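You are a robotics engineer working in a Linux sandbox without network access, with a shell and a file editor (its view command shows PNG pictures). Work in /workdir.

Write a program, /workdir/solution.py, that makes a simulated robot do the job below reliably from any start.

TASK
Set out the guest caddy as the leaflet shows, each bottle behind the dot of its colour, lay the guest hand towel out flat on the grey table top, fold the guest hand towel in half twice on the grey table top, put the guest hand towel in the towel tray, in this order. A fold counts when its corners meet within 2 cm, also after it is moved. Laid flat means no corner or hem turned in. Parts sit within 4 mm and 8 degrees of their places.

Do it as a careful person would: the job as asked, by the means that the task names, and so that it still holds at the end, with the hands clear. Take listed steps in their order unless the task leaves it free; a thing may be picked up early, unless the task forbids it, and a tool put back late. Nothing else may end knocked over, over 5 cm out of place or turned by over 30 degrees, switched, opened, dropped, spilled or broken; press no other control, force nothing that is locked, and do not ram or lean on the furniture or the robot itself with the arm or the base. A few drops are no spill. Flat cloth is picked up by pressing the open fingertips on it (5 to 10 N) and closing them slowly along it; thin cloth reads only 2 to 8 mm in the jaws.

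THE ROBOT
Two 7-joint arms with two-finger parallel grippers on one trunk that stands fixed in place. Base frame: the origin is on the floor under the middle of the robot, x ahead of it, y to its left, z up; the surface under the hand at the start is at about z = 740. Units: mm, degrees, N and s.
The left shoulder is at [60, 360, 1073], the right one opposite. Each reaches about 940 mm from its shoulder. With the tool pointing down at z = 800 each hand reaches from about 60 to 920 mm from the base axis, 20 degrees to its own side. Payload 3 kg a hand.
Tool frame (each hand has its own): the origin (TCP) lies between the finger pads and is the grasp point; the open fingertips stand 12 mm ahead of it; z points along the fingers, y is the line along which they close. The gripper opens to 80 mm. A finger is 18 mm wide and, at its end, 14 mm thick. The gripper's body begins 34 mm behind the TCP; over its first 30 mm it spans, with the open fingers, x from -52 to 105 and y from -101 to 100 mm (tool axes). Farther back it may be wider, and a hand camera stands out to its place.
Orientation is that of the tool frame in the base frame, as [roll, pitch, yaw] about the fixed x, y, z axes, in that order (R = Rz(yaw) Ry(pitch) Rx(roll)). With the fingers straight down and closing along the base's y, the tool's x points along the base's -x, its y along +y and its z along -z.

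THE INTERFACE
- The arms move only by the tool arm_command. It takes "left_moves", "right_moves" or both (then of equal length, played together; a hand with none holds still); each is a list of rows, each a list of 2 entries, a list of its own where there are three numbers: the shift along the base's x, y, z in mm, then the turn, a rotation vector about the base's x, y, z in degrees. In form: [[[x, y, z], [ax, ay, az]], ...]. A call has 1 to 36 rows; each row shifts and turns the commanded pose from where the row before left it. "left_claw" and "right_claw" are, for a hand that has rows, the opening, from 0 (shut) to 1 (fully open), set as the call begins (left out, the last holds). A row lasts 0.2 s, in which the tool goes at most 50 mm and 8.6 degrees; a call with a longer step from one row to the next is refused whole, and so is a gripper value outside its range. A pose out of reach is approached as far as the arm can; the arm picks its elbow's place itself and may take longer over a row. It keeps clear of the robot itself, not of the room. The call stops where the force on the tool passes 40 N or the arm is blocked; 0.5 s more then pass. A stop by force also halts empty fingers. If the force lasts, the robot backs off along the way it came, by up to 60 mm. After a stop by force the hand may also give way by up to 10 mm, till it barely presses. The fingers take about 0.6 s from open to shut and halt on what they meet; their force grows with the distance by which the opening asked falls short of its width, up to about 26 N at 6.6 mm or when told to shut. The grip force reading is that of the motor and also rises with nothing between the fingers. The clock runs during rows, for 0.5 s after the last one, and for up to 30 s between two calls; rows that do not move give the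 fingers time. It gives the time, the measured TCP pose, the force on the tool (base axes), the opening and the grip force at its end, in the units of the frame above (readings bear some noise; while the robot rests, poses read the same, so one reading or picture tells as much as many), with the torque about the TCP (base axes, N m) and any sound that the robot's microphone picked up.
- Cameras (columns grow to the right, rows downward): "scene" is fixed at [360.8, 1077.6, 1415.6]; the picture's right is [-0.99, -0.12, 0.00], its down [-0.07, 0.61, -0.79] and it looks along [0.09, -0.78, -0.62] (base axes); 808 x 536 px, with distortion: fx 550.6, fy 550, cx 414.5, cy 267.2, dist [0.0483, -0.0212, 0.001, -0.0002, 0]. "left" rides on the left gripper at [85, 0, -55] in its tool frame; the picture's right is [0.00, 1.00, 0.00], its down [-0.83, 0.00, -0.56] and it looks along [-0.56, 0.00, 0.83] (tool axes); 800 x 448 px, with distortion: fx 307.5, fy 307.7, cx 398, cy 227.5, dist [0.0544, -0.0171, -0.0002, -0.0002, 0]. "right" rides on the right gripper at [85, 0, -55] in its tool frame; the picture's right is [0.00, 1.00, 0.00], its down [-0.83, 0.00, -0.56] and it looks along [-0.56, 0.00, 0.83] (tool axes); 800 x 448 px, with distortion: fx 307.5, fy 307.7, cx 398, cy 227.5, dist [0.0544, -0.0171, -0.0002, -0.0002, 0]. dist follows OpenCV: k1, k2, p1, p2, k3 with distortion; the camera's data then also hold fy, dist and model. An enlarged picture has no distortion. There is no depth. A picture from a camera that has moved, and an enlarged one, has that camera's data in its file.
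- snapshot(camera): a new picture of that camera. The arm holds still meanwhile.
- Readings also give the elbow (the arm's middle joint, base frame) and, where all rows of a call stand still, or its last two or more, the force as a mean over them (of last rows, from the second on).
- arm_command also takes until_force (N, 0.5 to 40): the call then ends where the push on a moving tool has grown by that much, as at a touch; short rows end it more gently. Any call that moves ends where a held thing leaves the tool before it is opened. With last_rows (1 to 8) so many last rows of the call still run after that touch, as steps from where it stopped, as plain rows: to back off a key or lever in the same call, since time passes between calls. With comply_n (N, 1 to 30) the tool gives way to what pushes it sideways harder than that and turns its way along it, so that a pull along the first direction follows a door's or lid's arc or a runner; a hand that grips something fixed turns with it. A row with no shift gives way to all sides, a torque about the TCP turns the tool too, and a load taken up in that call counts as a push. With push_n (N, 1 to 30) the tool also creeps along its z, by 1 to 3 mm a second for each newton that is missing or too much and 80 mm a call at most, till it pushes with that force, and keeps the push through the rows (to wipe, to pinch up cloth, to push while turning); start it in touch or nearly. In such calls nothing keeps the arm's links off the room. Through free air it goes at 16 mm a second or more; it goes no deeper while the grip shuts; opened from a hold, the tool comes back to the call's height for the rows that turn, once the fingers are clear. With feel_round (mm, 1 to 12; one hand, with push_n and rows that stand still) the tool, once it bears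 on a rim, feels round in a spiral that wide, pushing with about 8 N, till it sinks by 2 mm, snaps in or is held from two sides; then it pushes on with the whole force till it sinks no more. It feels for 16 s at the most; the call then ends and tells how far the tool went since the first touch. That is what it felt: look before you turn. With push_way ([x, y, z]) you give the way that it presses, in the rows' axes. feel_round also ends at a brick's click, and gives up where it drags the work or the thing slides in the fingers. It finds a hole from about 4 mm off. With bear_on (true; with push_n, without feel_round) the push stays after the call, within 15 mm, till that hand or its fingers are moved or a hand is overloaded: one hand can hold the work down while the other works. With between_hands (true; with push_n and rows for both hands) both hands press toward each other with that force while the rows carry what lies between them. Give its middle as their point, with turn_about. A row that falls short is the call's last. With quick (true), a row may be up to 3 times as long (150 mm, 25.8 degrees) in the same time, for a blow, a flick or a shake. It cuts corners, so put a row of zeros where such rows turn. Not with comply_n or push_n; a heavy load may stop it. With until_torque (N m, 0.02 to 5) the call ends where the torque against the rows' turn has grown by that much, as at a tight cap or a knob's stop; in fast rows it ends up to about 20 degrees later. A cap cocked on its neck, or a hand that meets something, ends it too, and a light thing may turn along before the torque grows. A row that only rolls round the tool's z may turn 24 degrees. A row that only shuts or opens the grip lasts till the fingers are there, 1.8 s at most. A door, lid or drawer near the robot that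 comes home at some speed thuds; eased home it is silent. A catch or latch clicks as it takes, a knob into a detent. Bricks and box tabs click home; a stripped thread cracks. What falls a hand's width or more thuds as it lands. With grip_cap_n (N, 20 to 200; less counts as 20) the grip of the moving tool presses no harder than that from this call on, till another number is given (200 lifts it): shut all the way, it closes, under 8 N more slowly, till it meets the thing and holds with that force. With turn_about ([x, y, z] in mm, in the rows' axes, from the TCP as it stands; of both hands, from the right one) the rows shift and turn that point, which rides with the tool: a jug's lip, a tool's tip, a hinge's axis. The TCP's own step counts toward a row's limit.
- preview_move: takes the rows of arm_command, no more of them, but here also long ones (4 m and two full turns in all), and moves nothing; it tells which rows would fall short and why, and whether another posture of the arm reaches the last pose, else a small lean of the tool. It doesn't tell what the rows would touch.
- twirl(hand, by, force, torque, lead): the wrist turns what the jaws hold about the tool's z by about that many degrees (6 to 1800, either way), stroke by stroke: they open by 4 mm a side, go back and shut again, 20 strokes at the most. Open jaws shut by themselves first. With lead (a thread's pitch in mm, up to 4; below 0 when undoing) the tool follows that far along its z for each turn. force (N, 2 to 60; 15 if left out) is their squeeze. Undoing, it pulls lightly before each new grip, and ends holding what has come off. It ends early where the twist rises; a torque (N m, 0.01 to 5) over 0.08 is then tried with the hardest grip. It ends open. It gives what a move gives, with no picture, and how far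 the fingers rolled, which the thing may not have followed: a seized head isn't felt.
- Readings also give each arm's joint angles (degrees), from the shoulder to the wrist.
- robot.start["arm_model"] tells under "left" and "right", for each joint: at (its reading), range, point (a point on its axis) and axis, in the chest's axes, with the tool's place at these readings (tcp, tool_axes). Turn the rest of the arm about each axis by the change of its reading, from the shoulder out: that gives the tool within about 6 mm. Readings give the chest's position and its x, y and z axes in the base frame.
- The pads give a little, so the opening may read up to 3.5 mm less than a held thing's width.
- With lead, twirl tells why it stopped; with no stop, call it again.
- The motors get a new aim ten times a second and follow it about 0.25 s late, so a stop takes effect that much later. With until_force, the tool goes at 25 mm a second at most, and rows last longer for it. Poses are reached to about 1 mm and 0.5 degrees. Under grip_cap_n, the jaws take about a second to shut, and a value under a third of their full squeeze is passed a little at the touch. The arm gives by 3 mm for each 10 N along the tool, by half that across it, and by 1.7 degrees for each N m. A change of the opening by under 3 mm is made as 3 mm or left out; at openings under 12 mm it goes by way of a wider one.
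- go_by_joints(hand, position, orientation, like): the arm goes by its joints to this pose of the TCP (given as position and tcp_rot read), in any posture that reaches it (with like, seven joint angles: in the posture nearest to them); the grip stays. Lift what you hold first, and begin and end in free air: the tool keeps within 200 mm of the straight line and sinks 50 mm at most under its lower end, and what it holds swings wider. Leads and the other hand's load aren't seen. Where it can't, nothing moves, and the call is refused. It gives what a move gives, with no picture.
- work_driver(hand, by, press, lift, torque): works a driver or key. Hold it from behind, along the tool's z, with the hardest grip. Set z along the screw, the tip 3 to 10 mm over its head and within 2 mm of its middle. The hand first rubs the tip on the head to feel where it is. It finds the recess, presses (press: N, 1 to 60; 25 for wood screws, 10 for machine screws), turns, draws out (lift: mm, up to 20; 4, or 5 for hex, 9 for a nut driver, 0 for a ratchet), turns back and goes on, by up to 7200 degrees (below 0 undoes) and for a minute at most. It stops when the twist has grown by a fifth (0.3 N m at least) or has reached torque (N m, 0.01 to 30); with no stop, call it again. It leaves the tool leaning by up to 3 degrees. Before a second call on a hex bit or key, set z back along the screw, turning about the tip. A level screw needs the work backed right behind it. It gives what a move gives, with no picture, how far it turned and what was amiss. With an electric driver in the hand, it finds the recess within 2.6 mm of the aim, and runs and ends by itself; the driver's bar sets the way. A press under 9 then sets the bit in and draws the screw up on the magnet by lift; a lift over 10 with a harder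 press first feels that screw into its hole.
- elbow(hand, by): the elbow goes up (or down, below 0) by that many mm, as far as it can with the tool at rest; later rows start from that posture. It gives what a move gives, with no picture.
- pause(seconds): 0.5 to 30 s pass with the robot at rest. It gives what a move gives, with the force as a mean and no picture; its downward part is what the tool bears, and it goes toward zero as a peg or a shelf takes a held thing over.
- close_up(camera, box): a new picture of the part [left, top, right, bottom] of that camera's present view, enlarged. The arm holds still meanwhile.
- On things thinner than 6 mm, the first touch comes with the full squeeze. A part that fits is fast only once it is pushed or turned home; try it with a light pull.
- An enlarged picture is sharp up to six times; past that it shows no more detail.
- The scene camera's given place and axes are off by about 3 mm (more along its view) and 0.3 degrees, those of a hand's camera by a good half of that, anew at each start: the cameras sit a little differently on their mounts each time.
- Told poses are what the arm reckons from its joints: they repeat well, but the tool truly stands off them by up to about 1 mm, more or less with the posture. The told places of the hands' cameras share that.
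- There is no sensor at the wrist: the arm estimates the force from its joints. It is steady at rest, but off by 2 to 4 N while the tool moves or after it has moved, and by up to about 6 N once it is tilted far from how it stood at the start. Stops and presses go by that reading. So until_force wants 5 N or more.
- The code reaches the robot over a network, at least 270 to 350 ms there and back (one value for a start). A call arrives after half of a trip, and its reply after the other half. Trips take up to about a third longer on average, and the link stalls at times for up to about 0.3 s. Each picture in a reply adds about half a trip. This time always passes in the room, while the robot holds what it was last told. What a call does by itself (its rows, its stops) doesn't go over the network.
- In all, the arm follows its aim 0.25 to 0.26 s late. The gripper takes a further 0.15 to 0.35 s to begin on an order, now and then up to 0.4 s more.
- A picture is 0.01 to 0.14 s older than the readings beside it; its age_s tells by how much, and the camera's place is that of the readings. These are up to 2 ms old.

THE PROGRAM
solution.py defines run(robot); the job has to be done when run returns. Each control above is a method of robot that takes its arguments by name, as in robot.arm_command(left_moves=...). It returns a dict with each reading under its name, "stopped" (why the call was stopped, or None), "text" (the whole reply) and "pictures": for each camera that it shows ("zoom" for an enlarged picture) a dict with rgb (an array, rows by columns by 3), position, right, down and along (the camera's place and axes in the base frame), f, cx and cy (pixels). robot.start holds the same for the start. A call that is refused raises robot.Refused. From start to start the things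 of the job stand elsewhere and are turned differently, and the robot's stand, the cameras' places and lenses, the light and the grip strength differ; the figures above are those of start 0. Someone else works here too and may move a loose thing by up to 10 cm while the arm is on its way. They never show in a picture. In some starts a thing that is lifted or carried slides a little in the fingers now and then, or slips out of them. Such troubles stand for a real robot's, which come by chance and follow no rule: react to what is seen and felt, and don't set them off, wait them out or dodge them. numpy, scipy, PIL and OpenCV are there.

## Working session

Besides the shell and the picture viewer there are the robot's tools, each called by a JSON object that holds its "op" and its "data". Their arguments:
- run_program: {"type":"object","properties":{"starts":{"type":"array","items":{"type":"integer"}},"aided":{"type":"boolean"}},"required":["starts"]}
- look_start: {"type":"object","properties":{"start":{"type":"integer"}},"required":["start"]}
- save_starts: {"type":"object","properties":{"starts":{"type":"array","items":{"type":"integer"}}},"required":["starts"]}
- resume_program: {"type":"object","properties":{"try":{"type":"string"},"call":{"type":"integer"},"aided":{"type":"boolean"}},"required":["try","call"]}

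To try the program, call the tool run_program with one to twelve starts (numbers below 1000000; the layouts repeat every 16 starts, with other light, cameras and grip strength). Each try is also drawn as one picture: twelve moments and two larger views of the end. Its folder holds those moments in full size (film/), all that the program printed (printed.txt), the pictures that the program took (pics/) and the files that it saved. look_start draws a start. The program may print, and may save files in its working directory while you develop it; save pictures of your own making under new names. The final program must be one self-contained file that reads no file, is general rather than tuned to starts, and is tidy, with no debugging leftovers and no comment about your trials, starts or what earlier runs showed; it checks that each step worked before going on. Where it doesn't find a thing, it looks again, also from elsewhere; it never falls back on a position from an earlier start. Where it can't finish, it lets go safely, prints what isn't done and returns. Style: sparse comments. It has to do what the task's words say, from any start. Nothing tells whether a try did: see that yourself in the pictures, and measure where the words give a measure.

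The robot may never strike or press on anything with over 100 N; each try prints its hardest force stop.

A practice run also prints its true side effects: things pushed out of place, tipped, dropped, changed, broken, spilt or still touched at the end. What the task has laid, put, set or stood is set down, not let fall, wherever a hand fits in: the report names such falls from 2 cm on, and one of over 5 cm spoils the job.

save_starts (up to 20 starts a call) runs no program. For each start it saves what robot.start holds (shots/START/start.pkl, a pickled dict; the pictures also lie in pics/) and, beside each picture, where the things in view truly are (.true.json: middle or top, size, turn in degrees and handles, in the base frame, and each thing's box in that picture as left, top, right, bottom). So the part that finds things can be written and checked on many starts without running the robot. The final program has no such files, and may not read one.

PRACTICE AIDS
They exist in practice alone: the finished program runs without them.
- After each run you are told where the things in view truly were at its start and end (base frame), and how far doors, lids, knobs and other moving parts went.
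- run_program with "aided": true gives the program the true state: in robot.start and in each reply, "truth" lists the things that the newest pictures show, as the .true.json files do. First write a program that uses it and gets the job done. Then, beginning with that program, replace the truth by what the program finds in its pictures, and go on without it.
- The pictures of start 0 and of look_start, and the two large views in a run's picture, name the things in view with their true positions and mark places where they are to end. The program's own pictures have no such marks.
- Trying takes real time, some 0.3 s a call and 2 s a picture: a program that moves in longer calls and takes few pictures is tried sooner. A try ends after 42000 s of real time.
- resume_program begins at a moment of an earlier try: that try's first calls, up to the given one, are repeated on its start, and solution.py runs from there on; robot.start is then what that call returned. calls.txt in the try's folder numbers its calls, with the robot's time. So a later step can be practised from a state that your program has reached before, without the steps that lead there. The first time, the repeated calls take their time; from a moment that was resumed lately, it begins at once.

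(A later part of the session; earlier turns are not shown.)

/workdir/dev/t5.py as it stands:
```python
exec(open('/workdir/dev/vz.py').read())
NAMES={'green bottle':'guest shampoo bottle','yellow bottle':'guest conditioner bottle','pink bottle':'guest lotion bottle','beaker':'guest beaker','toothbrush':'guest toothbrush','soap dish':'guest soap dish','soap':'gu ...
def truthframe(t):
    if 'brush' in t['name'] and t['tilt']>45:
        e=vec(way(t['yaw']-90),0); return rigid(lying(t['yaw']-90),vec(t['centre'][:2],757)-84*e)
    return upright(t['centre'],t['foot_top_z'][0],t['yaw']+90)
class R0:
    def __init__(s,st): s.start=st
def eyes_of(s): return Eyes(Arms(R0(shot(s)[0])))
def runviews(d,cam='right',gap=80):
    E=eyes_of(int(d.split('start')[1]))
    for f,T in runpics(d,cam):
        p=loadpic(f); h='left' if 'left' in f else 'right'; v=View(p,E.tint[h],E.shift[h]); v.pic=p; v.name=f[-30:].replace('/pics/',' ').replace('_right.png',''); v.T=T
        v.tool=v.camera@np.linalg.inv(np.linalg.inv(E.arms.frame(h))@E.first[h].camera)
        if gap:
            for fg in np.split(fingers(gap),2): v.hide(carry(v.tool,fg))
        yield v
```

```bash
cd /workdir; for s in 3 6 9 14; do echo == $s; cut -c1-260 runs/019_start$s/log.txt; done; cat dev/dbg.py dev/c3.py; ls runs/019_start0 runs/019_start0/pics
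```

```text
== 3
4 5.5 choose_site -> None  [358.8 209. ] [558.8 209. ] edge 287 cpu3
wipe 30 -20 220
7 21.4 start [[466, 32, 743], [560, 66, 743], [583, 159, 743], [339, 221, 748]] 0.3 807.0
12 45.2 pinch -> False  [0.0] [[356.0, 213.0, 763.0, 155.0, 0.0, 0.0]] 
15 51.1 drag -> False   
18 61.6 drag [[466, 32, 743], [560, 66, 743], [583, 159, 743], [337, 219, 749]] 0.31 807.0
   area 0.32 [182.3 191.3 200.5 234.1]
22 76.9 pinch -> True  [3.2, 4.9] [[353.0, 217.0, 762.0, -35.0, 2.0, 3.0], [570.0, 66.0, 762.0, 145.0, 2.0, 3.0]] 
  STOP 23 79.3 stopped in row 6 (left hand): the held thing left the tool; the commanded pose is now the measured one
27 90.5 put_down -> False   
27 90.5 lay -> False   
30 100.2 lay [[463, 29, 743], [513, 38, 745], [614, 220, 743], [325, 284, 750]] 0.44 806.0
   area 0.44 [165.6 208.2 291.5 259.4]
35 122.3 pinch -> False  [0.0] [[339.0, 270.0, 763.0, 133.0, 0.0, 0.0]] 
38 128.0 drag -> False   
41 139.1 drag [[463, 29, 743], [516, 39, 745], [606, 238, 743], [322, 284, 749]] 0.45 803.0
   area 0.454 [174.3 221.3 286.1 256.7]
45 155.4 pinch -> True  [2.7, 7.6] [[333.0, 270.0, 763.0, -79.0, 3.0, 7.0], [379.0, 45.0, 764.0, 101.0, 0.0, 18.0]] 
53 177.5 lay -> True   
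56 187.8 lay [[444, 135, 744], [642, 18, 743], [640, 337, 743], [341, 350, 743]] 0.76 777.0
   area 0.784 [304.9 329.2 297.  288.9]
61 212.1 pinch -> False  [0.0] [[360.0, 334.0, 762.0, 133.0, -16.0, 18.0]] 
64 218.0 drag -> False   
67 229.1 drag [[445, 137, 743], [642, 16, 743], [625, 346, 743], [340, 353, 743]] 0.77 777.0
   area 0.779 [304.5 339.2 287.7 282.1]
72 251.3 pinch -> False  [0.0] [[357.0, 334.0, 762.0, 133.0, -16.0, 18.0]] 
75 257.2 drag -> False   
78 268.6 drag [[445, 140, 743], [639, 12, 743], [619, 352, 743], [337, 358, 743]] 0.77 775.0
   area 0.784 [302.3 345.8 284.1 285.8]
== 6
4 7.6 choose_site -> None  [417.8  19.4] [617.8  19.4] edge 386 cpu3
wipe 30 40 60
6 17.4 start [[569, -43, 743], [658, 7, 743], [660, 98, 743], [413, 118, 752]] 0.3 809.0
10 33.9 pinch -> True  [3.9] [[426.0, 113.0, 763.0, 160.0, 0.0, 0.0]] 
14 43.7 drag -> True   
16 46.8 drag [[577, -48, 743], [656, 15, 743], [536, 134, 743], [470, -120, 743]] 0.27 809.0
   area 0.285 [ 57.8 265.7 201.7 259.2]
20 61.8 pinch -> False  [0.0, 11.5] [[534.0, 118.0, 762.0, -114.0, 4.0, -2.0], [438.0, -103.0, 763.0, 66.0, 6.0, 4.0]] 
23 67.4 lay -> False   
26 76.4 lay [[577, -48, 743], [656, 15, 743], [568, 125, 743], [475, -116, 743]] 0.27 809.0
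   area 0.282 False
30 90.1 pinch -> True  [7.4] [[440.0, -100.0, 763.0, 46.0, 0.0, 0.0]] 
33 96.5 drag -> True   
35 99.5 drag [[577, -48, 743], [656, 16, 743], [517, 127, 743], [490, -137, 743]] 0.28 808.0
   area 0.286 False
39 112.8 pinch -> True  [6.2, 5.3] [[519.0, 113.0, 763.0, -103.0, 3.0, -7.0], [461.0, -132.0, 762.0, 77.0, 4.0, -1.0]] 
46 132.5 lay -> True   
53 145.2 lay [[752, -173, 743], [789, 120, 743], [413, 167, 743], [355, -118, 713]] 0.96 762.0
   area 0.972 [398.5 293.5 382.1 292.8]
57 158.6 pinch -> False  [4.8, 0.0] [[414.0, 150.0, 762.0, -102.0, 4.0, -1.0], [363.0, -101.0, 762.0, 78.0, 4.0, -1.0]] 
  STOP 58 164.2 stopped in row 1 (right hand): the force on the tool passed its limit at 40 N (the readings are from after the stop); the commanded pose is now the measured one
60 167.1 lay -> False   
63 175.9 lay [[735, -183, 743], [785, 109, 743], [402, 171, 743], [362, -112, 688]] 0.95 761.0
   area 0.958 [374.6 295.7 392.3 296. ]
63 175.9 lay -> False   
65 177.7 lay [[735, -183, 743], [785, 109, 743], [402, 171, 743], [362, -112, 688]] 0.95 761.0
   area 0.959 [375.  295.7 393.6 295.6]
== 9
4 6.5 choose_site -> None  [368.6  40.7] [568.6  40.7] edge 337 cpu3
wipe 30 40 60
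6 15.9 start [[577, -67, 743], [646, 13, 743], [619, 90, 743], [368, 39, 750]] 0.31 810.0
10 29.2 pinch -> False  [0.3] [[383.0, 38.0, 763.0, 178.0, 0.0, 0.0]] 
12 33.1 drag -> False   
14 39.4 drag [[577, -67, 743], [646, 13, 743], [619, 90, 743], [368, 32, 749]] 0.31 810.0
   area 0.327 [234.4 194.2 178.2 200.8]
18 53.8 pinch -> True  [5.5, 4.9] [[541.0, 108.0, 764.0, -90.0, 4.0, -12.0], [542.0, -112.0, 762.0, 90.0, 4.0, 0.0]] 
23 70.9 lay -> True   
28 81.0 lay [[503, -140, 747], [688, -63, 743], [407, 237, 743], [484, 72, 743]] 0.62 777.0
   area 0.632 [252.5 407.9  82.1 370.5]
32 92.5 pinch -> True  [4.4] [[406.0, 217.0, 763.0, 96.0, 0.0, 0.0]] 
36 103.5 drag -> True   
38 106.5 drag [[481, -169, 764], [672, -61, 743], [367, -157, 776], [510, 76, 755]] 0.43 780.0
   area 0.447 [321.  223.7 157.  211.8]
42 121.2 pinch -> False  [10.1, 0.0] [[383.0, 47.0, 763.0, -66.0, 6.0, -4.0], [478.0, -164.0, 763.0, 114.0, 1.0, 7.0]] 
45 127.5 lay -> False   
48 138.0 lay [[482, -171, 743], [673, -59, 743], [378, -155, 772], [505, 85, 750]] 0.43 778.0
   area 0.452 [314.9 242.1 151.9 210.6]
52 151.1 pinch -> True  [8.8] [[377.0, 45.0, 763.0, 133.0, 0.0, 0.0]] 
57 163.1 drag -> True   
59 166.1 drag [[434, -213, 743], [636, -46, 745], [341, -151, 763], [513, -130, 766]] 0.26 815.0
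   area 0.266 False
59 166.1 lay -> False   
61 168.2 lay [[434, -213, 743], [636, -46, 745], [341, -151, 763], [513, -130, 766]] 0.26 815.0
   area 0.268 False
== 14
4 5.6 choose_site -> None  [361.2 219.2] [561.2 219.2] edge 239 
wipe 30 -20 220
7 19.1 start [[448, 145, 743], [541, 188, 743], [555, 268, 743], [309, 320, 748]] 0.3 806.0
13 40.5 pinch -> False  [0.0] [[324.0, 313.0, 763.0, 161.0, 0.0, 0.0]] 
16 45.6 drag -> False   
19 56.1 drag [[448, 145, 743], [541, 188, 743], [555, 268, 743], [306, 315, 748]] 0.32 806.0
   area 0.323 [184.8 187.3 195.1 229.7]
24 74.5 pinch -> True  [5.2, 4.5] [[491.0, 319.0, 764.0, -115.0, -4.0, -18.0], [396.0, 119.0, 763.0, 65.0, 1.0, -7.0]] 
30 92.6 lay -> True   
33 103.0 lay [[461, 100, 743], [699, 125, 743], [412, 406, 743], [522, 262, 743]] 0.64 778.0
   area 0.661 [296.6 403.7  90.3 357. ]
38 123.3 pinch -> True  [4.9] [[368.0, 350.0, 763.0, 149.0, -3.0, 2.0]] 
42 135.9 drag -> True   
45 146.3 drag [[445, 94, 743], [611, 214, 743], [380, 117, 769], [404, 198, 778]] 0.42 789.0
   area 0.449 False
50 164.5 pinch -> True  [10.1] [[300.0, 161.0, 763.0, 154.0, 0.0, 0.0]] 
55 177.6 drag -> True   
58 187.0 drag [[271, 95, 745], [519, 132, 745], [305, 18, 743], [462, 39, 743]] 0.26 815.0
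   area 0.279 [285.4  50.8 296.  122.3]
63 204.9 pinch -> True  [3.1] [[281.0, 77.0, 763.0, 127.0, 0.0, 0.0]] 
68 216.7 drag -> True   
71 227.1 drag [[330, 117, 779], [323, 105, 742], [208, -41, 722], [426, 59, 746]] 0.28 820.0
   area 0.3 False
75 245.8 pinch -> True  [11.9, 3.1] [[355.0, 143.0, 762.0, -125.0, 3.0, -2.0], [215.0, -58.0, 764.0, 55.0, 10.0, 8.0]] 
81 265.6 lay -> True   
86 278.0 lay [[578, 309, 750], [354, 305, 743], [386, 49, 753], [655, 134, 757]] 0.67 784.0
   area 0.69 [288.5 305.5 260.5 300.9]
import time
np.set_printoptions(suppress=True,precision=1,linewidth=200)
def log(*a):
    with open('log.txt','a') as f: f.write(' '.join(map(str,a))+'\n')
class Spy:
    def __init__(s,r): s._r=r; s.start=r.start; s.Refused=r.Refused; s.truth={}; s.n=0; s.t=0; s.note(r.start)
    def note(s,r):
        for t in r.get('truth') or []:
            if 'centre' in t or t['name']=='grey table top': s.truth[t['name']]=t
        s.seen=[t['name'] for t in r.get('truth') or []]
    def __getattr__(s,n):
        f=getattr(s._r,n)
        def g(**k):
            try: r=f(**k)
            except s.Refused as e:
                log('  REFUSED',n,e); raise
            s.n+=1; s.t=r.get('t',s.t)
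            if 'pictures' in r and r['pictures']:
                s.note(r)
                if r.get('truth'):
                    import json; json.dump(r['truth'],open(f'truth_{s.n:03d}.json','w'))
            if n=='preview_move':
                if 'every row is' not in r['text']: log('  PREVIEW',s.n,r['text'][:260])
            elif r.get('stopped'): log('  STOP',s.n,s.t,r['stopped'][:160])
            for a in r:
                if 'out of reach' in a: log('  SHORT',s.n,s.t,a,r[a])
            return r
        return g

def guarded(f):
    def run(robot):
        global SPY
        SPY=Spy(robot)
        try: f(SPY)
        except Exception:
            import traceback; log('CRASH',traceback.format_exc()[-900:])
    return run
NAMES={'green bottle':'guest shampoo bottle','yellow bottle':'guest conditioner bottle','pink bottle':'guest lotion bottle','beaker':'guest beaker','toothbrush':'guest toothbrush','soap dish':'guest soap dish','soap':'guest soap'}
SPY=None
def short(a):
    if isinstance(a,Part): return a.name
    if isinstance(a,Plan): return f'Plan({a.cost:.0f} {a.hand} {a.pick.round()} {a.place.round()})'
    if isinstance(a,np.ndarray) and a.shape==(4,4): return f'F{a[:3,3]}{Rotation.from_matrix(a[:3,:3]).as_euler("xyz",degrees=True)}'
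    if isinstance(a,(View,Shape)): return '.'
    if isinstance(a,(list,tuple)): return '['+' '.join(map(short,a[:4]))+']'
    if isinstance(a,(float,np.floating)): return f'{a:.2f}'
    return str(a)
def tr(n):
    t=SPY.truth.get(NAMES.get(n,n)); return t and f"T{t['centre'][:2]} z{t['foot_top_z'][0]} tilt{t['tilt']} yaw{t['yaw']}"+('' if NAMES.get(n,n) in SPY.seen else '?')
LAST=[]
_fit=fit
def fit(*a,**k):
    r=_fit(*a,**k); LAST.append(round(r[1],2)); return r
def trace(cls,name,extra=lambda s,*a:'',args=True):
    f=getattr(cls,name)
    def g(s,*a,**k):
        n=len(LAST); t0=time.process_time(); r=f(s,*a,**k); dt=time.process_time()-t0
        log(SPY.n,SPY.t,name,*(short(x) for x in a if args or isinstance(x,Part)),'->',short(r),LAST[n:][:5] or '',extra(s,*a),f'cpu{dt:.0f}' if dt>2 else ''); return r
    setattr(cls,name,g)
def err(s,p,*a):
    t=SPY.truth.get(NAMES[p.name]); return 'None '+str(tr(p.name)) if p.frame is None or not t else f'err{p.middle()-t["centre"]}'
def trace_caddy():
    trace(Caddy,'detect',err); trace(Caddy,'recover',err); trace(Caddy,'carrying_height',args=False); trace(Caddy,'see_brush_in_hole',lambda s,*a:tr('toothbrush')); trace(Caddy,'plan'); trace(Caddy,'pick',lambda s,p,pl:f'gap {s.arms.gap(pl.hand)} {tr(p.name)}',False)
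    trace(Caddy,'gauge',lambda s,p,h,held,v:f'from {short(held)} gap {s.arms.gap(h)} {tr(p.name)}',False); trace(Caddy,'gauge_brush',args=False); trace(Caddy,'lower',args=False)
    trace(Caddy,'is_home',lambda s,p,v:f'{tr(p.name)} seat{s.seat(p)[:2,3]} caddy{s.bench.caddy[:2,3]} {tr("guest caddy")}'); trace(Caddy,'set_down',args=False); trace(Caddy,'set_out')
    trace(Bench,'get_bearings',lambda s:f'{short(s.caddy)} {short(s.leaflet)} {short(s.tray)} {s.edge}')
    f=Caddy.refit
    def refit(s,p,v,**k):
        r=f(s,p,v,**k)
        if not r or v.eye[2]<1100: log(SPY.n,'  refit',p.name,r,LAST[-1],err(s,p))
        return r
    Caddy.refit=refit
    f2=Bench.spot_caddy
    def sc(s,*a):
        n=len(LAST); r=f2(s,*a); t=SPY.truth.get('guest caddy')
        if len(LAST)>n+1 or LAST[-1]<.6: log(SPY.n,'  spot_caddy',r,LAST[n:],t and s.caddy is not None and s.caddy[:2,3]-t['centre'][:2])
        return r
    Bench.spot_caddy=sc
runs/019_start0:
calls.txt
film
film.png
log.txt
pics
printed.txt
solution.py
truth_003.json
truth_004.json

runs/019_start0/pics:
000_left.json
000_left.png
000_right.json
000_right.png
000_scene.json
000_scene.png
004_right.json
004_right.png
005_left.json
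005_left.png
```

```bash
cd /workdir; ls runs | cut -c1-3 | uniq -c | tr '\n' ' '; echo; cat $(ls -d runs/013_start* | head -1)/solution.py | cut -c1-220 | tail -150; grep -n "TABLE_EDGE" -A4 src/c_things.py
```

```text
      1 002       1 003       1 004       2 005       9 006      10 007      12 010      12 011      12 012      12 013      12 014       1 015      12 016      12 017      12 018      12 019 
    def snap(s,c):
        r=s.r.snapshot(camera=c); s.truth=r.get('truth'); return r['pictures'][c]
    def zoom(s,c,box):
        r=s.r.close_up(camera=c,box=[int(v) for v in box]); s.truth=r.get('truth'); return r['pictures']['zoom']
    def thing(s,name,src=None):
        for t in (src or s.truth or []):
            if t['name']==name and 'centre' in t: return t
    def show(s,h,tag=''):
        l=s.last; print(tag,h,l['t'],s.pose(h).round(1).tolist(),'F',l[h+'_contact_force'],'gap',l[h+'_finger_gap'],l[h+'_grip_force'])
    def tw(s,tag):
        t=s.thing('guest hand towel'); print(tag,round(time.time()-s.t0),s.last['t'],t and (np.int32(t['own_corners']).tolist(),t['lies_open'],t['top_z'])); return t
def layout(robot):
    t=[t for t in robot.start['truth'] if t['name']=='guest hand towel'][0]['centre']
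    return int(np.argmin([np.hypot(t[0]-x,t[1]-y) for x,y in [(465,258),(665,56),(534,-11),(467,102),(595,-6),(586,-165),(559,25),(560,168),(535,144),(541,-4),(576,-14),(600,-21),(524,149),(417,142),(445,213),(552,33)]])
def print(*a):
    with open('log.txt','a') as f: f.write(' '.join(map(str,a))+'\n')
np.set_printoptions(suppress=True,precision=1,linewidth=200)
SG={'left':1,'right':-1}
def path(*ps): return {h:[p[h] for p in ps] for h in ps[0]}
def press(b,ps,gaps,force=10,rows=6):
    hs=list(ps)
    b.cmd(**{h+'_moves':[Z] for h in hs},**{h+'_claw':gaps[h]/80 for h in hs}) if len(set(gaps.values()))>1 else None
    b.go({h:[up(p,45),up(p,10),p] for h,p in ps.items()},claw=None if len(set(gaps.values()))>1 else gaps[hs[0]])
    b.still(hs,4,push_n=force); z=[(float(b.pose(h)[2].round(1)),b.last[h+'_contact_force']) for h in hs]
    b.still(hs,rows,gap=0,push_n=force,grip_cap_n=20)
    g=[b.last[h+'_finger_gap'] for h in hs]
    print('  PRESS',b.last['t'],z,[(float(b.pose(h)[2].round(1)),b.last[h+'_contact_force']) for h in hs],'->',g,[b.last[h+'_grip_force'] for h in hs])
    return min(g)>1
def pinch(b,pts,gap=80,inset=18,force=10,z0=747):
    ps={h:reach(h,A(c[:2])+dirv(bis)*inset,z0,goodyaw(h,c,bis),dirv(bis)) for h,(c,bis) in pts.items()}
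    return press(b,ps,{h:gap for h in ps},force),ps
def bisect(C,i): return heading(unit(C[i-1]-C[i])+unit(C[(i+1)%4]-C[i]))
class Tow:
    def __init__(s,robot):
        s.L=layout(robot); random.seed(); s.b=Bot(robot); s.tab=[t for t in robot.start['truth'] if t['name']=='grey table top'][0]['top']
        s.yc={9:20,6:15,11:-25,1:60,0:250,7:125,10:40,15:60,14:190,12:170}[s.L]; s.x0=max(s.tab[0]-340+45,370)
        s.look=campose((s.x0+100,s.yc),1170,0,22)
    def view(s,tag):
        b=s.b; b.go({'left':[up(b.pose('left'),50),s.look],'right':[up(b.pose('right'),50),P((450,s.yc-330),1000,45)]},claw=80); s.pic=b.snap('left'); return b.tw(tag)
    def drag(s):
        b,x0,yc=s.b,s.x0,s.yc
        t=b.tw('start'); m=A(t['centre'][:2]); C=A(t['own_corners'])[:,:2]
        b.go({'left':P((420,560),1050),'right':P((500,yc-100),950)})
        ok,p=pinch(b,{'right':(C[3],heading(m-C[3]))},40,20,6,751); p=p['right']
        q=P((x0+40,yc-150),762,45)
        b.move('right',up(p,60),(p+q)/2+A(60,0,130,0,0,0),up(q,60)+A(30,40,0,0,0,0),q,step=30)
        b.still('right',2,gap=50); b.move('right',up(q,80),step=30)
        return s.view('dragged')
    def hem(s,cs,u,d=30,roll=0,side=14,z=748,apart=0):
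        b=s.b; g=d+16; (h1,c1),(h2,c2)=cs.items(); v=unit(c1-c2); ps={}
        for h,c,k in((h1,c1,1),(h2,c2,-1)):
            xy=c-v*k*side+u*(d-g/2); ps[h]=reach(h,xy,z,goodyaw(h,xy,heading(-v*k)),v,u*roll-v*k*apart)
        b.go({h:up(p,100) for h,p in ps.items()})
        return press(b,ps,{h:g for h in ps},6),ps
    def lay(s,t):
        b,x0,yc=s.b,s.x0,s.yc
        C=A(t['own_corners'])[:,:2]; v=unit(C[2]-C[3]); u=A(v[1],-v[0])
        ok,ps=s.hem({'left':C[2],'right':C[3]},u)
        if not ok:
            b.still(BOTH,2,gap=50); return s.view('nopinch')
        def pair(x,z,w): return {h:reach(h,(x,yc+SG[h]*w),z,-SG[h]*90,A(1,0)) for h in BOTH}
        b.go({h:up(b.pose(h),60) for h in SH},step=30)
        xs=x0+445; w=132
        b.go(path(pair(x0+150,1020,122),pair(xs-150,1170,w),pair(xs,1170,w)),step=35); b.still(BOTH,4)
        b.go(path(pair(xs-45,1135,w),pair(xs-115,1085,w),pair(x0+180,925,w),pair(x0+45,785,w),pair(x0+12,750,w)),step=25)
        b.still(BOTH,3,gap=50)
        b.go({h:up(b.pose(h),100) for h in SH},step=25)
        return s.view('laid')
    def fold1(s,t,xf):
        b=s.b; C=A(t['own_corners'])[:,:2]; v=unit(C[2]-C[3]); u=A(v[1],-v[0])
        ok,ps=s.hem({'left':C[2],'right':C[3]},u)
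        if not ok: return
        w=np.linalg.norm((ps['left']-ps['right'])[:2])/2-1
        def at(s_,z): return {h:reach(h,far+u*s_+v*w*SG[h],z,heading(u)-SG[h]*90,u) for h in BOTH}
        far=(C[0]+C[1])/2; back=np.clip(far[0]-xf,0,170)
        b.go(path(at(-385,790),at(-385,760+back+15)),step=25)
        far=far-u*back
        b.go(path(at(-215,915)),step=25); b.snap('left'); b.snap('right'); t=b.tw('apex'); C=A(t['own_corners'])[:,:2]
        print('far pred',far); far=(C[0]+C[1])/2; v=unit(C[1]-C[0]); u=A(v[1],-v[0]); print('far',far,heading(u))
        b.go(path(at(-150,880),at(-60,800),at(-14,758)),step=25)
        b.still(BOTH,3,gap=50)
        b.go({h:up(b.pose(h),100) for h in SH},step=25)
        s.look=campose(far-u*150,1060,0,27)
        t=s.view('fold1'); C=A(t['own_corners'])[:,:2]
        print('ERR1','left',A((C[2]-C[1])@u,(C[2]-C[1])@v),'right',A((C[3]-C[0])@u,-(C[3]-C[0])@v))
        return t
    def cloud(s,z):
        pic=s.pic; rgb=pic['rgb'].astype(float)+5; m=np.median(rgb[:250].reshape(-1,3)[np.ptp(rgb[:250].reshape(-1,3),axis=1)<30],axis=0); rgb/=m
        M=((rgb[...,2]/rgb[...,1]>1.22)&(rgb[...,0]/rgb[...,1]>1.08)).astype(np.uint8); M=cv2.morphologyEx(M,cv2.MORPH_OPEN,np.ones((3,3)))
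        c=max(cv2.findContours(M,cv2.RETR_EXTERNAL,cv2.CHAIN_APPROX_NONE)[0],key=cv2.contourArea).astype(float)
        n=cv2.undistortPoints(c,A([[pic['f'],0,pic['cx']],[0,pic['fy'],pic['cy']],[0,0,1]]),A(pic['dist'])).reshape(-1,2)
        r=n[:,:1]*A(pic['right'])+n[:,1:]*A(pic['down'])+A(pic['along']); return (A(pic['position'])+r*((z-pic['position'][2])/r[:,2:]))[:,:2]
def lay_away(s,t):
    b,x0,yc=s.b,s.x0,s.yc
    C=A(t['own_corners'])[:,:2]; v=unit(C[2]-C[3]); u=A(v[1],-v[0])
    ok,ps=s.hem({'left':C[2],'right':C[3]},u)
    if not ok:
        b.still(BOTH,2,gap=50); return s.view('nopinch')
    def pair(x,z,w): return {h:reach(h,(x,yc+SG[h]*w),z,-SG[h]*90,A(1,0)) for h in BOTH}
    b.go({h:up(b.pose(h),60) for h in SH},step=30)
    xs=x0-35; w=132
    b.go(path(pair(x0+90,1000,122),pair(x0+70,1170,w),pair(xs,1170,w)),step=35); b.still(BOTH,4)
    b.go(path(pair(xs+45,1135,w),pair(xs+115,1085,w),pair(x0+220,920,w),pair(x0+350,785,w),pair(x0+385,750,w)),step=25)
    b.still(BOTH,3,gap=50)
    b.go({h:up(b.pose(h),100) for h in SH},step=25)
    return s.view('laid')
def fold1(s,t,xf):
    b=s.b; C=A(t['own_corners'])[:,:2]; v=unit(C[1]-C[0]); u=A(v[1],-v[0])
    d=random.choice([24,30]); side=random.choice([14,20])
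    ok,ps=s.hem({'left':C[1],'right':C[0]},u,d,0,side)
    if not ok: return
    w=150-side
    def at(s_,z): return {h:reach(h,far+u*s_+v*w*SG[h],z,heading(u)-SG[h]*90,u) for h in BOTH}
    far=(C[2]+C[3])/2; back=np.clip(far[0]-xf,0,220)
    b.go(path(at(-385,790),at(-385-back*.25,770+back*1.1)),step=25)
    far=far-u*back
    b.go(path(at(-230,905)),step=25); b.snap('left'); t=b.tw('apex'); C=A(t['own_corners'])[:,:2]
    print('far pred',far); far=(C[2]+C[3])/2; v=unit(C[2]-C[3]); u=A(v[1],-v[0]); print('far',far,heading(u))
    b.go(path(at(-150,870),at(-60,795),at(-(d-8),757)),step=25); b.show('left'); b.snap('left'); b.snap('right')
    b.still(BOTH,3,gap=50); b.show('left')
    b.go({h:up(b.pose(h),100) for h in SH},step=25)
    s.look=campose(far-u*150,1060,0,27)
    t=s.view('fold1'); C=A(t['own_corners'])[:,:2]
    print('ERR1',d,side,'left',A((C[1]-C[2])@u,(C[1]-C[2])@v),'right',A((C[0]-C[3])@u,-(C[0]-C[3])@v),'moved',((C[2]+C[3])/2-far)@u)
    return t
def run(robot):
    T=Tow(robot); b=T.b
    b.move('right',shift(b.pose('right'),(0,-180,0))); b.show('right','lag'); b.still('right'); b.show('right','lag'); b.still('right'); b.show('right','lag')
    t=T.drag()
    for k in range(2):
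        t=lay_away(T,t); C=A(t['own_corners'])[:,:2]
        if C[2,0]>C[1,0]: break
    if t['lies_open']<.9: return
    t=fold1(T,t,T.x0+225)
    if not t: return
    for k in range(6):
        C=A(t['own_corners']); E=[np.linalg.norm((C[1]-C[2])[:2]),np.linalg.norm((C[0]-C[3])[:2])]; C=C[:,:2]
        if min(E)>25: return
        v=unit(C[1]+C[2]-C[0]-C[3]); u=A(v[1],-v[0]); force=random.choice([6,12]); ps={}; gaps={}; V={}
        for h,i,j in(('left',1,2),('right',0,3)):
            d=random.choice([30,40,52]); m=random.choice([10,24]); roll=random.choice([0,3,7]); side=random.choice([14,24]); g=d+m
            e=u*max(C[i]@u,C[j]@u)+v*SG[h]*(min(SG[h]*C[i]@v,SG[h]*C[j]@v)-side)
            ps[h]=tipat(e-u*(d-g/2),754,heading(u)-90*SG[h],-u*roll-v*SG[h]*12); gaps[h]=g; V[h]=(d,m,roll,side,force,round((C[i]-C[j])@u),round(SG[h]*(C[i]-C[j])@v))
        if k==0: b.go({h:up(p,100) for h,p in ps.items()})
        press(b,ps,gaps,force)
        b.go({h:[up(p,25),shift(p,np.r_[-u*25,65])] for h,p in ps.items()},step=25)
        b.snap('left'); b.snap('right'); t=b.tw('lifted'); Zs=A(t['own_corners'])[:,2]
        for h,i,j in(('left',1,2),('right',0,3)): print('TWO',h,*V[h],'gap',b.last[h+'_finger_gap'],'z',Zs[i],Zs[j])
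        b.go({h:[shift(p,np.r_[-u*10,25]),up(p,4)] for h,p in ps.items()},step=25); b.still(BOTH,3,gap=56)
        b.go({h:up(p,110) for h,p in ps.items()},step=35); b.snap('left'); t=b.tw('back')
39:TABLE_EDGE = Shape(lines=sides((0, -220, 0), (0, 220, 0)),
40-                   probes=[("table", level((8, 30), (-220, 220), 0, 22), level((-30, -8), (-220, 220), 0, 22))])
41-
42-TRAY = Shape(bodies=[np.vstack([ring(14, z, (131, 96)) for z in (0, 35)])],
43-             probes=[("wood", np.vstack([level((-120, 120), (-84, 84), 10, 45), ring(10, 30, (128, 93), count=16)]),
```

View /workdir/runs/019_start0/pics/004_right.png

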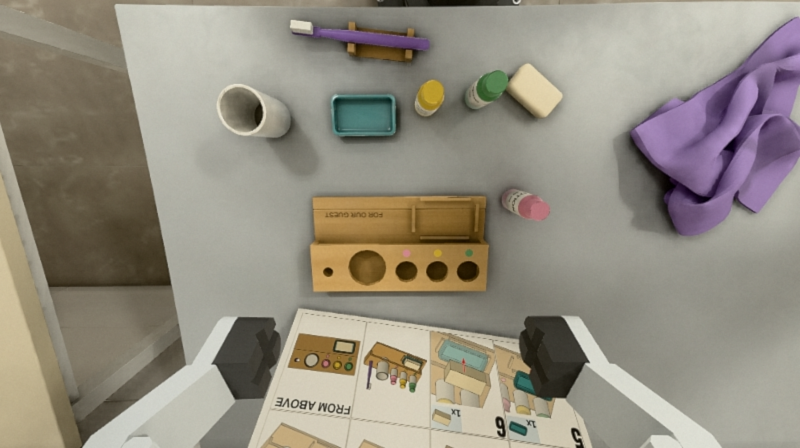

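```bash
cd /workdir; sed -n 1,20p runs/019_start3/calls.txt | cut -c1-400; sed -n 1,45p $(ls -d runs/013_start* | head -1)/solution.py | cut -c1-240; grep -h PRESS runs/013_start*/log.txt | head -30 | cut -c1-200
```

```text
1 4.0 s arm_command
2 5.5 s arm_command
3 5.9 s snapshot
4 9.9 s snapshot
5 16.8 s arm_command
6 21.4 s arm_command
7 21.8 s snapshot
8 26.7 s arm_command
9 33.7 s arm_command
10 36.5 s arm_command
11 38.3 s arm_command
12 45.2 s arm_command
13 48.0 s arm_command
14 49.9 s arm_command
15 51.1 s arm_command
16 57.9 s arm_command
17 61.6 s arm_command
18 62.0 s snapshot
19 68.7 s arm_command
20 70.9 s arm_command
import math, time, pickle, random
import numpy as np
import cv2
from scipy.spatial.transform import Rotation as Rot
A=lambda *v: np.array(v[0] if len(v)==1 else v,float)
CAMP=A(85,0,-55)
Z=[[0,0,0],[0,0,0]]
FLIP=np.diag([-1.,1,-1])
BOTH=('left','right')
def tilt(l): return Rot.from_rotvec([l[1],-l[0],0],degrees=True).as_matrix()
def frame(p): return tilt(p[4:6])@Rot.from_euler('z',p[3],degrees=True).as_matrix()@FLIP
def wrap(a,mid=0,span=360): return (a-mid+span/2)%span-span/2+mid
def unit(v): return v/max(np.linalg.norm(v),1e-9)
def heading(v): return math.degrees(math.atan2(v[1],v[0]))
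def dirv(a): return A(math.cos(math.radians(a)),math.sin(math.radians(a)))
def P(xy,z,yaw=0,lean=(0,0)): return A(xy[0],xy[1],z,yaw,*lean)
def up(p,dz): return p+A(0,0,dz,0,0,0)
def shift(p,v): return p+np.r_[v,np.zeros(6-len(v))]
def tipat(xy,z,yaw=0,lean=(0,0)):
    p=P(xy,z,yaw,lean); p[:3]-=12*frame(p)[:,2]; return p
def campose(xy,z,yaw=0,pitch=34):
    p=P(xy,z,yaw,-pitch*dirv(yaw)); p[:3]-=frame(p)@CAMP; return p
SH={'left':A(60,360,1073),'right':A(60,-360,1073)}
def stretch(h,p):
    z=frame(p)[:,2]; d=SH[h]-(p[:3]-207*z); a=d@z
    return math.hypot(a,math.sqrt(d@d-a*a)-88)
def goodyaw(h,xy,yaw,span=360):
    az=heading(A(xy[:2])-SH[h][:2]); return wrap(yaw,az+(45 if h=='right' else -45),span)
def reach(h,xy,z,yaw,way=None,lean=(0,0),lo=235,hi=680):
    if way is None: way=unit(A(xy[:2])-SH[h][:2])
    for a in sorted(range(-45,75,3),key=abs):
        p=tipat(xy,z,yaw,A(lean)+a*way)
        if lo<stretch(h,p)<hi: return p
    print('UNREACHABLE',h,xy,z); return tipat(xy,z,yaw,lean)
STD={'stopped','text','t','truth','pictures','chest position','chest axes'}
class Bot:
    def __init__(s,robot):
        s.r=robot; s.last=robot.start; s.yaw={'left':0,'right':0}; s.truth=robot.start.get('truth'); s.t0=time.time()
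    def pose(s,h):
        R=Rot.from_euler('xyz',s.last[h+'_tcp_rot'],degrees=True).as_matrix(); z=R[:,2]
        l=unit(z[:2])*math.degrees(math.atan2(math.hypot(*z[:2]),-z[2])); M=tilt(l).T@R@FLIP
        return np.r_[s.last[h+'_position'],wrap(heading(M[:,0]),s.yaw[h]),l]
    def cmd(s,**k):
        s.last=l=s.r.arm_command(**k)
        if l['stopped']: print('  STOP',l['t'],l['stopped'][:150])
  PRESS 16.8 [(755.8, [-3.6, -0.2, 4.7])] [(756.0, [-2.8, 0.1, 5.8])] -> [2.8] [20.5]
  PRESS 42.4 [(755.3, [-0.7, -1.3, 4.7]), (754.4, [-1.0, -0.5, -0.2])] [(755.3, [-0.2, -0.4, 6.2]), (752.2, [-3.5, -0.4, 7.8])] -> [3.0, 3.0] [21.3, 21.6]
  PRESS 78.1 [(755.8, [-1.5, -0.6, 3.7]), (755.3, [-1.9, 1.1, 6.2])] [(756.5, [1.1, -4.4, 6.5]), (756.2, [-2.4, 1.6, 7.3])] -> [3.8, 11.0] [21.6, 17.2]
  PRESS 17.9 [(758.9, [0.7, 0.0, 2.2])] [(756.2, [2.0, -2.1, 6.2])] -> [3.0] [17.1]
  PRESS 41.7 [(755.0, [-1.9, 1.8, 6.2]), (756.1, [-0.7, -0.8, 1.5])] [(755.1, [0.1, 1.0, 5.5]), (752.5, [-0.7, -1.5, 8.1])] -> [4.6, 4.4] [16.0, 17.1]
  PRESS 80.2 [(755.6, [-2.5, 3.0, 7.6]), (756.3, [0.3, 0.1, 3.4])] [(755.6, [0.5, 0.7, 5.8]), (756.1, [0.9, 1.4, 6.0])] -> [0.0, 0.0] [16.9, 4.9]
  PRESS 17.1 [(756.0, [-0.7, -3.2, 4.8])] [(756.0, [0.7, -1.3, 6.1])] -> [3.0] [25.8]
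  PRESS 42.1 [(755.8, [-0.7, -1.0, 3.2]), (755.5, [-0.2, -2.4, 6.0])] [(755.1, [-1.2, -0.8, 6.4]), (756.7, [0.4, -0.5, 5.8])] -> [4.4, 6.0] [22.3, 19.8]
  PRESS 17.2 [(758.8, [-1.8, -1.7, 1.0])] [(755.8, [-0.7, -0.5, 6.6])] -> [2.9] [19.4]
  PRESS 41.3 [(758.9, [-1.8, 0.1, 5.5]), (754.6, [-1.0, -2.3, 8.8])] [(759.1, [-2.1, -0.2, 6.1]), (755.1, [-1.4, -2.1, 5.5])] -> [5.8, 2.9] [18.9, 19.6]
  PRESS 16.3 [(756.0, [-0.1, 0.8, 3.8])] [(755.7, [1.3, 0.4, 5.4])] -> [3.0] [19.7]
  PRESS 41.8 [(759.5, [0.1, 2.4, 5.2]), (755.6, [1.6, -0.1, 5.1])] [(758.9, [-0.9, 1.0, 7.2]), (755.2, [2.0, 2.6, 5.9])] -> [5.1, 2.8] [19.4, 19.4]
  PRESS 17.7 [(755.6, [-2.5, -2.1, 7.1])] [(756.1, [-0.9, -1.2, 5.6])] -> [2.8] [20.4]
  PRESS 42.7 [(757.3, [-0.6, -0.2, 2.8]), (755.5, [-1.5, -0.2, 6.2])] [(755.5, [-0.8, -0.1, 5.7]), (755.4, [-3.3, -1.7, 8.1])] -> [7.6, 3.9] [18.4, 20.6]
  PRESS 76.3 [(756.6, [-1.1, 2.6, 4.5]), (755.7, [-1.4, -0.7, 4.9])] [(757.8, [0.9, 1.1, 5.0]), (755.9, [-1.2, -0.3, 6.0])] -> [3.7, 0.0] [20.4, 9.8]
  PRESS 17.7 [(756.1, [0.1, -0.8, 1.6])] [(755.6, [0.9, -0.7, 5.1])] -> [2.7] [22.1]
  PRESS 42.9 [(757.5, [-0.9, -0.1, 2.9]), (757.6, [-0.9, -0.9, 5.7])] [(755.4, [-1.0, 0.2, 5.1]), (757.2, [-0.8, 0.6, 5.8])] -> [4.8, 2.7] [22.6, 22.1]
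  PRESS 20.4 [(757.3, [0.1, -1.5, 1.8])] [(755.8, [1.4, -0.2, 6.3])] -> [4.0] [6.2]
  PRESS 44.2 [(754.4, [-3.0, 1.2, 8.8]), (755.4, [0.8, 0.2, 2.4])] [(754.8, [0.4, -0.9, 4.3]), (755.0, [-0.5, -0.6, 5.9])] -> [4.3, 2.9] [21.9, 22.0]
  PRESS 77.8 [(755.7, [-1.2, 2.0, 5.9]), (756.3, [-0.3, -0.4, 4.6])] [(756.0, [-0.7, -0.1, 5.8]), (758.2, [0.4, -0.2, 6.3])] -> [4.2, 8.5] [22.0, 21.6]
  PRESS 114.4 [(761.2, [0.1, -1.5, 2.3]), (759.6, [0.5, -1.1, 2.1])] [(759.6, [-0.3, 0.2, 5.9]), (759.7, [1.9, 0.2, 6.1])] -> [6.1, 7.0] [14.9, 10.5]
  PRESS 17.4 [(755.5, [-0.4, -0.4, 6.2])] [(755.9, [-0.1, 0.2, 6.1])] -> [2.9] [22.1]
  PRESS 40.3 [(756.4, [-0.1, 1.7, 3.3]), (752.5, [-2.0, -1.2, 4.2])] [(755.8, [1.0, 1.1, 6.1]), (752.6, [-2.2, -1.0, 6.7])] -> [4.6, 3.2] [21.9, 21.3]
  PRESS 78.1 [(757.3, [0.3, 2.4, 2.4]), (755.8, [-0.5, 0.2, 5.1])] [(757.9, [2.0, 2.0, 5.6]), (756.1, [-0.6, -0.4, 6.8])] -> [2.6, 0.0] [20.2, 1.0]
  PRESS 16.7 [(755.8, [-1.3, -0.4, 5.8])] [(755.8, [-1.7, 0.7, 6.1])] -> [3.4] [21.5]
  PRESS 41.1 [(755.2, [0.3, 0.5, 5.2]), (755.1, [-1.4, -1.6, 6.2])] [(755.4, [1.0, 0.9, 6.4]), (755.0, [-0.8, 0.9, 6.4])] -> [4.7, 4.3] [22.4, 23.5]
  PRESS 74.3 [(756.3, [0.1, 1.9, 4.2]), (755.5, [0.3, 1.0, 5.8])] [(756.1, [-0.3, 0.9, 4.9]), (755.9, [0.9, 1.3, 6.1])] -> [4.3, 3.2] [22.7, 23.9]
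  PRESS 102.7 [(783.0, [0.6, 2.3, 1.4]), (781.2, [-1.6, 0.9, 0.0])] [(759.4, [-0.8, 2.2, 6.6]), (758.7, [-3.1, -1.0, 13.3])] -> [0.0, 0.0] [5.7, 18.7]
  PRESS 119.8 [(758.9, [-1.0, 3.5, 9.9]), (758.4, [-0.5, -2.7, 10.9])] [(759.3, [-2.3, 0.1, 12.4]), (757.2, [-1.9, -0.5, 13.6])] -> [9.2, 5.3] [17.4, 22.9]
  PRESS 136.1 [(760.1, [-0.5, 1.4, 5.1]), (758.1, [0.5, -1.2, 5.3])] [(759.9, [-1.9, 1.5, 5.9]), (759.5, [-0.4, 1.0, 6.5])] -> [4.2, 4.8] [23.6, 22.9]
```

View /workdir/runs/019_start3/film.png

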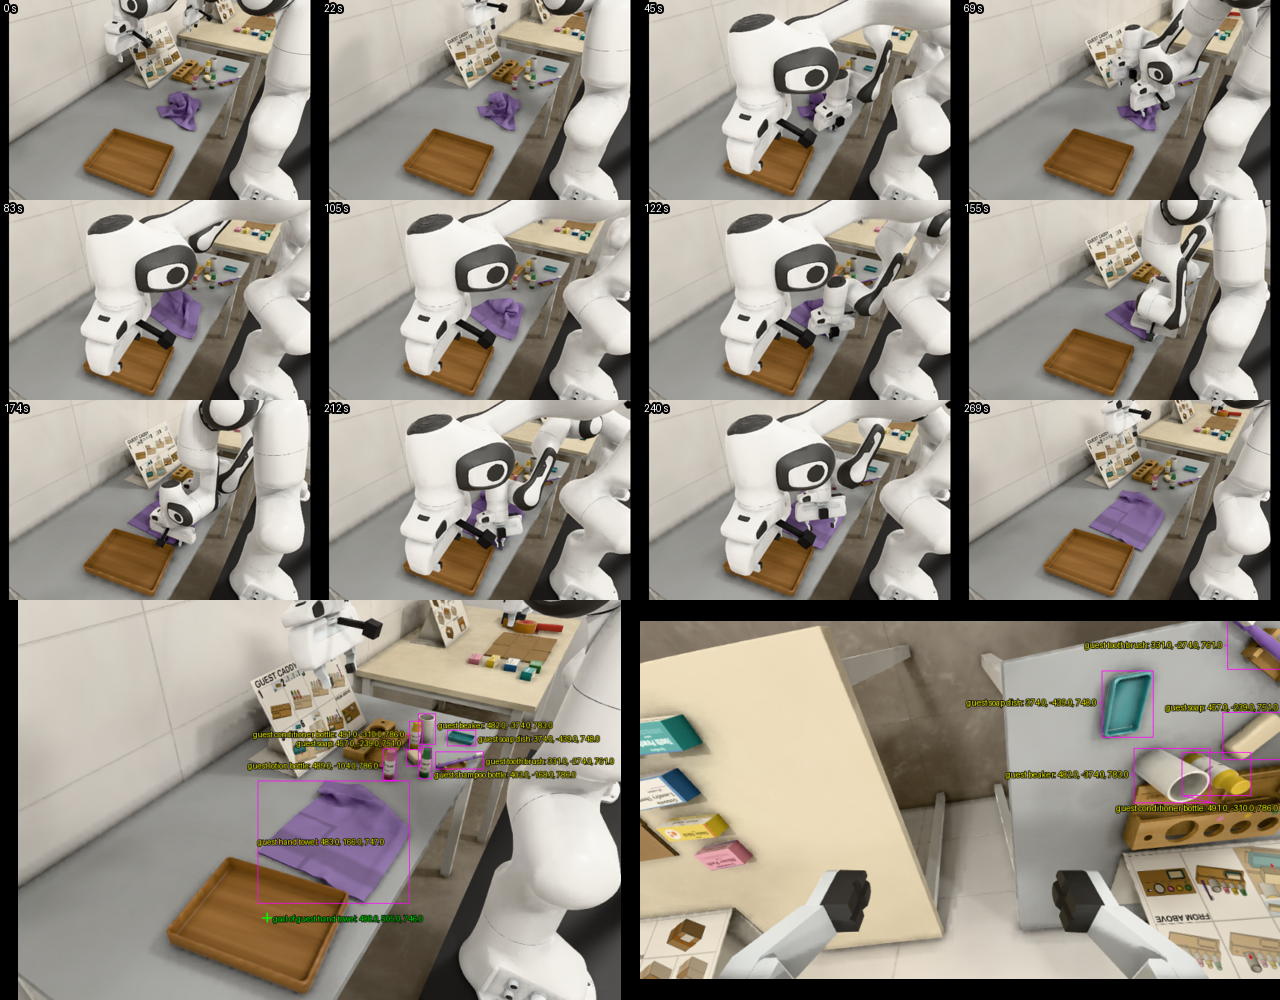

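```bash
cd /workdir; cat dev/t10.py | head -50; ls runs/019_start3/pics | grep png | tr '\n' ' '; sed -n 1,12p runs/013_start0/calls.txt; sed -n 1,14p runs/019_start6/calls.txt; sed -n 1,14p runs/019_start9/calls.txt
```

```text
exec(open('/workdir/dev/t5.py').read()); exec(open('/workdir/src/f_outline.py').read())
def towel_views(d):
    s=int(d.split('start')[1])
    if s not in SHOTS: return
    E=eyes_of(s); L=[l for l in open(d+'/log.txt') if re.match(r'(dragged|laid|fold1|fold2|nopinch|apex|apex2|down2|hang|in|end|lifted|back) ',l)]
    calls={}
    for l in open(d+'/calls.txt'):
        m=re.match(r'\s*(\d+)\D+?([\d.]+) ?s',l)
    for f in sorted(glob.glob(d+'/pics/*_left.png'))[1:]:
        if not L: break
        l=L.pop(0); tag=l.split()[0]
        p=loadpic(f); v=View(p,E.tint['left'],E.shift['left']); v.pic=p; v.tag=tag; v.name=d[-11:]+' '+tag
        m=re.search(r'\((\[\[.*\]\])',l); v.C=np.array(eval(m.group(1)),float) if m else None
        v.tool=v.camera@np.linalg.inv(np.linalg.inv(E.arms.frame('left'))@E.first['left'].camera)
        for fg in np.split(fingers(80),2): v.hide(carry(v.tool,fg))
        yield v
def show(v,o,C=None,size=320):
    px=v.pixels(at_height(o.points,746)); c=(px.min(0)+px.max(0))/2; r=np.ptp(px,axis=0).max()/2+20; k=size/2/r; g=c-r
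    im=cv2.warpAffine(v.pic['rgb'][:,:,::-1].copy(),np.array([[k,0,(.5-g[0])*k-.5],[0,k,(.5-g[1])*k-.5]]),(size,size),flags=cv2.INTER_CUBIC)
    P=lambda p:tuple(np.int32((v.pixels(p[None])[0]-g+.5)*k-.5).tolist())
    for c in o.corners:
        cv2.circle(im,P(vec(c.at,746)),4,(0,255,255),1); cv2.putText(im,f'{c.doubt:.1f}',P(vec(c.at+c.inward*25,746)),0,.45,(0,255,255),1)
    if C is not None:
        for i,c in enumerate(C): cv2.putText(im,str(i),P(c),0,.5,(0,0,255),2); cv2.circle(im,P(c),1,(0,0,255),-1)
    return label(im,v.name+f' {o.area:.2f}')
if __name__=='__main__':
    ims=[]
    for d in sorted(glob.glob('/workdir/runs/01[0-3]_*')):
        for v in towel_views(d):
            if v.tag in('dragged','laid'):
                o=Outline(v)
                if v.tag=='laid' and o.area>.93:
                    Q=o.quad(); print(v.name,round(o.area,3),[(q-v.C[np.argmin(norm(v.C[:,:2]-q,axis=1)),:2]).round().tolist() for q in Q],norm(Q-np.roll(Q,1,0),axis=1).round(),v.C[:,2])
                else: ims.append(show(v,o,v.C))
    print(len(ims)); sheet(ims[:30],6); sheet(ims[30:60],6,'/workdir/dev/b.png')
000_left.png 000_right.png 000_scene.png 004_right.png 005_left.png 009_left.png 025_left.png 042_left.png 057_left.png 077_left.png 091_left.png 105_left.png 1 6.0 s arm_command
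2 7.6 s arm_command
3 7.9 s snapshot
4 11.0 s snapshot
5 17.4 s arm_command
6 17.7 s snapshot
7 23.4 s arm_command
8 25.4 s arm_command
9 27.1 s arm_command
10 33.9 s arm_command
11 38.8 s arm_command
12 39.8 s arm_command
13 41.9 s arm_command
14 43.7 s arm_command
1 4.9 s arm_command
2 6.5 s arm_command
3 6.8 s snapshot
4 9.8 s snapshot
5 15.9 s arm_command
6 16.3 s snapshot
7 22.3 s arm_command
8 24.3 s arm_command
9 26.0 s arm_command
10 29.2 s arm_command
11 31.3 s arm_command
12 33.1 s arm_command
13 39.4 s arm_command
14 39.7 s snapshotsed: can't read runs/013_start0/calls.txt: No such file or directory
```

```bash
cd /workdir; cat dev/t5.py | head -40; cat dev/data.py | head -40; ls -d runs/013*; sed -n 1,14p $(ls -d runs/013_start* | head -1)/calls.txt; cat runs/019_start3/pics/009_left.json; ls runs/019_start3
```

```text
exec(open('/workdir/dev/vz.py').read())
NAMES={'green bottle':'guest shampoo bottle','yellow bottle':'guest conditioner bottle','pink bottle':'guest lotion bottle','beaker':'guest beaker','toothbrush':'guest toothbrush','soap dish':'guest soap dish','soap':'guest soap'}
def truthframe(t):
    if 'brush' in t['name'] and t['tilt']>45:
        e=vec(way(t['yaw']-90),0); return rigid(lying(t['yaw']-90),vec(t['centre'][:2],757)-84*e)
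    return upright(t['centre'],t['foot_top_z'][0],t['yaw']+90)
class R0:
    def __init__(s,st): s.start=st
def eyes_of(s): return Eyes(Arms(R0(shot(s)[0])))
def runviews(d,cam='right',gap=80):
    E=eyes_of(int(d.split('start')[1]))
    for f,T in runpics(d,cam):
        p=loadpic(f); h='left' if 'left' in f else 'right'; v=View(p,E.tint[h],E.shift[h]); v.pic=p; v.name=f[-30:].replace('/pics/',' ').replace('_right.png',''); v.T=T
        v.tool=v.camera@np.linalg.inv(np.linalg.inv(E.arms.frame(h))@E.first[h].camera)
        if gap:
            for fg in np.split(fingers(gap),2): v.hide(carry(v.tool,fg))
        yield v
import json,glob,cv2,numpy as np,re,os,pickle
def loadpic(f):
    p=json.load(open(f[:-4]+'.json')); p['rgb']=cv2.imread(f)[:,:,::-1].copy(); return p
def runpics(d,cam=''):
    fs=sorted(f for f in glob.glob(d+'/pics/*.png') if not os.path.basename(f).startswith('000')); ts=sorted(glob.glob(d+'/truth_*.json'))
    return [(f,{t['name']:t for t in json.load(open(g)) if 'centre' in t or 'grey' in t['name']}) for f,g in zip(fs,ts) if cam in f] if len(fs)==len(ts) else print('mismatch',d,len(fs),len(ts))
def shot(s):
    st=pickle.load(open(f'/workdir/shots/{s}/start.pkl','rb')); T={}
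    for f in glob.glob(f'/workdir/shots/{s}/pics/*.true.json'):
        for t in json.load(open(f))['things']:
            if 'centre' in t or 'grey' in t['name']: T[t['name']]=t
    return st,T
SHOTS=sorted(int(s) for s in os.listdir('/workdir/shots'))
runs/013_start105
runs/013_start121
runs/013_start137
runs/013_start153
runs/013_start169
runs/013_start185
runs/013_start25
runs/013_start41
runs/013_start57
runs/013_start73
runs/013_start89
runs/013_start9
1 2.3 s arm_command
2 4.1 s arm_command
3 5.2 s arm_command
4 9.0 s arm_command
5 11.3 s arm_command
6 12.9 s arm_command
7 16.8 s arm_command
8 20.6 s arm_command
9 23.1 s arm_command
10 24.5 s arm_command
11 29.2 s arm_command
12 29.6 s snapshot
13 35.0 s arm_command
14 36.7 s arm_command
{"position": [485.7, 120.2, 1229.5], "right": [-0.0046, 1.0, -0.0006], "down": [0.97, 0.0046, 0.2431], "along": [0.2431, 0.0006, -0.97], "f": 307.5, "cx": 398.0, "cy": 227.5, "fy": 307.7, "dist": [0.0544, -0.0171, -0.0002, -0.0002, 0], "model": "radial", "age_s": 0.093}calls.txt
film
film.png
log.txt
pics
printed.txt
solution.py
truth_003.json
truth_004.json
truth_007.json
truth_018.json
truth_030.json
truth_041.json
truth_056.json
truth_067.json
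truth_078.json
```

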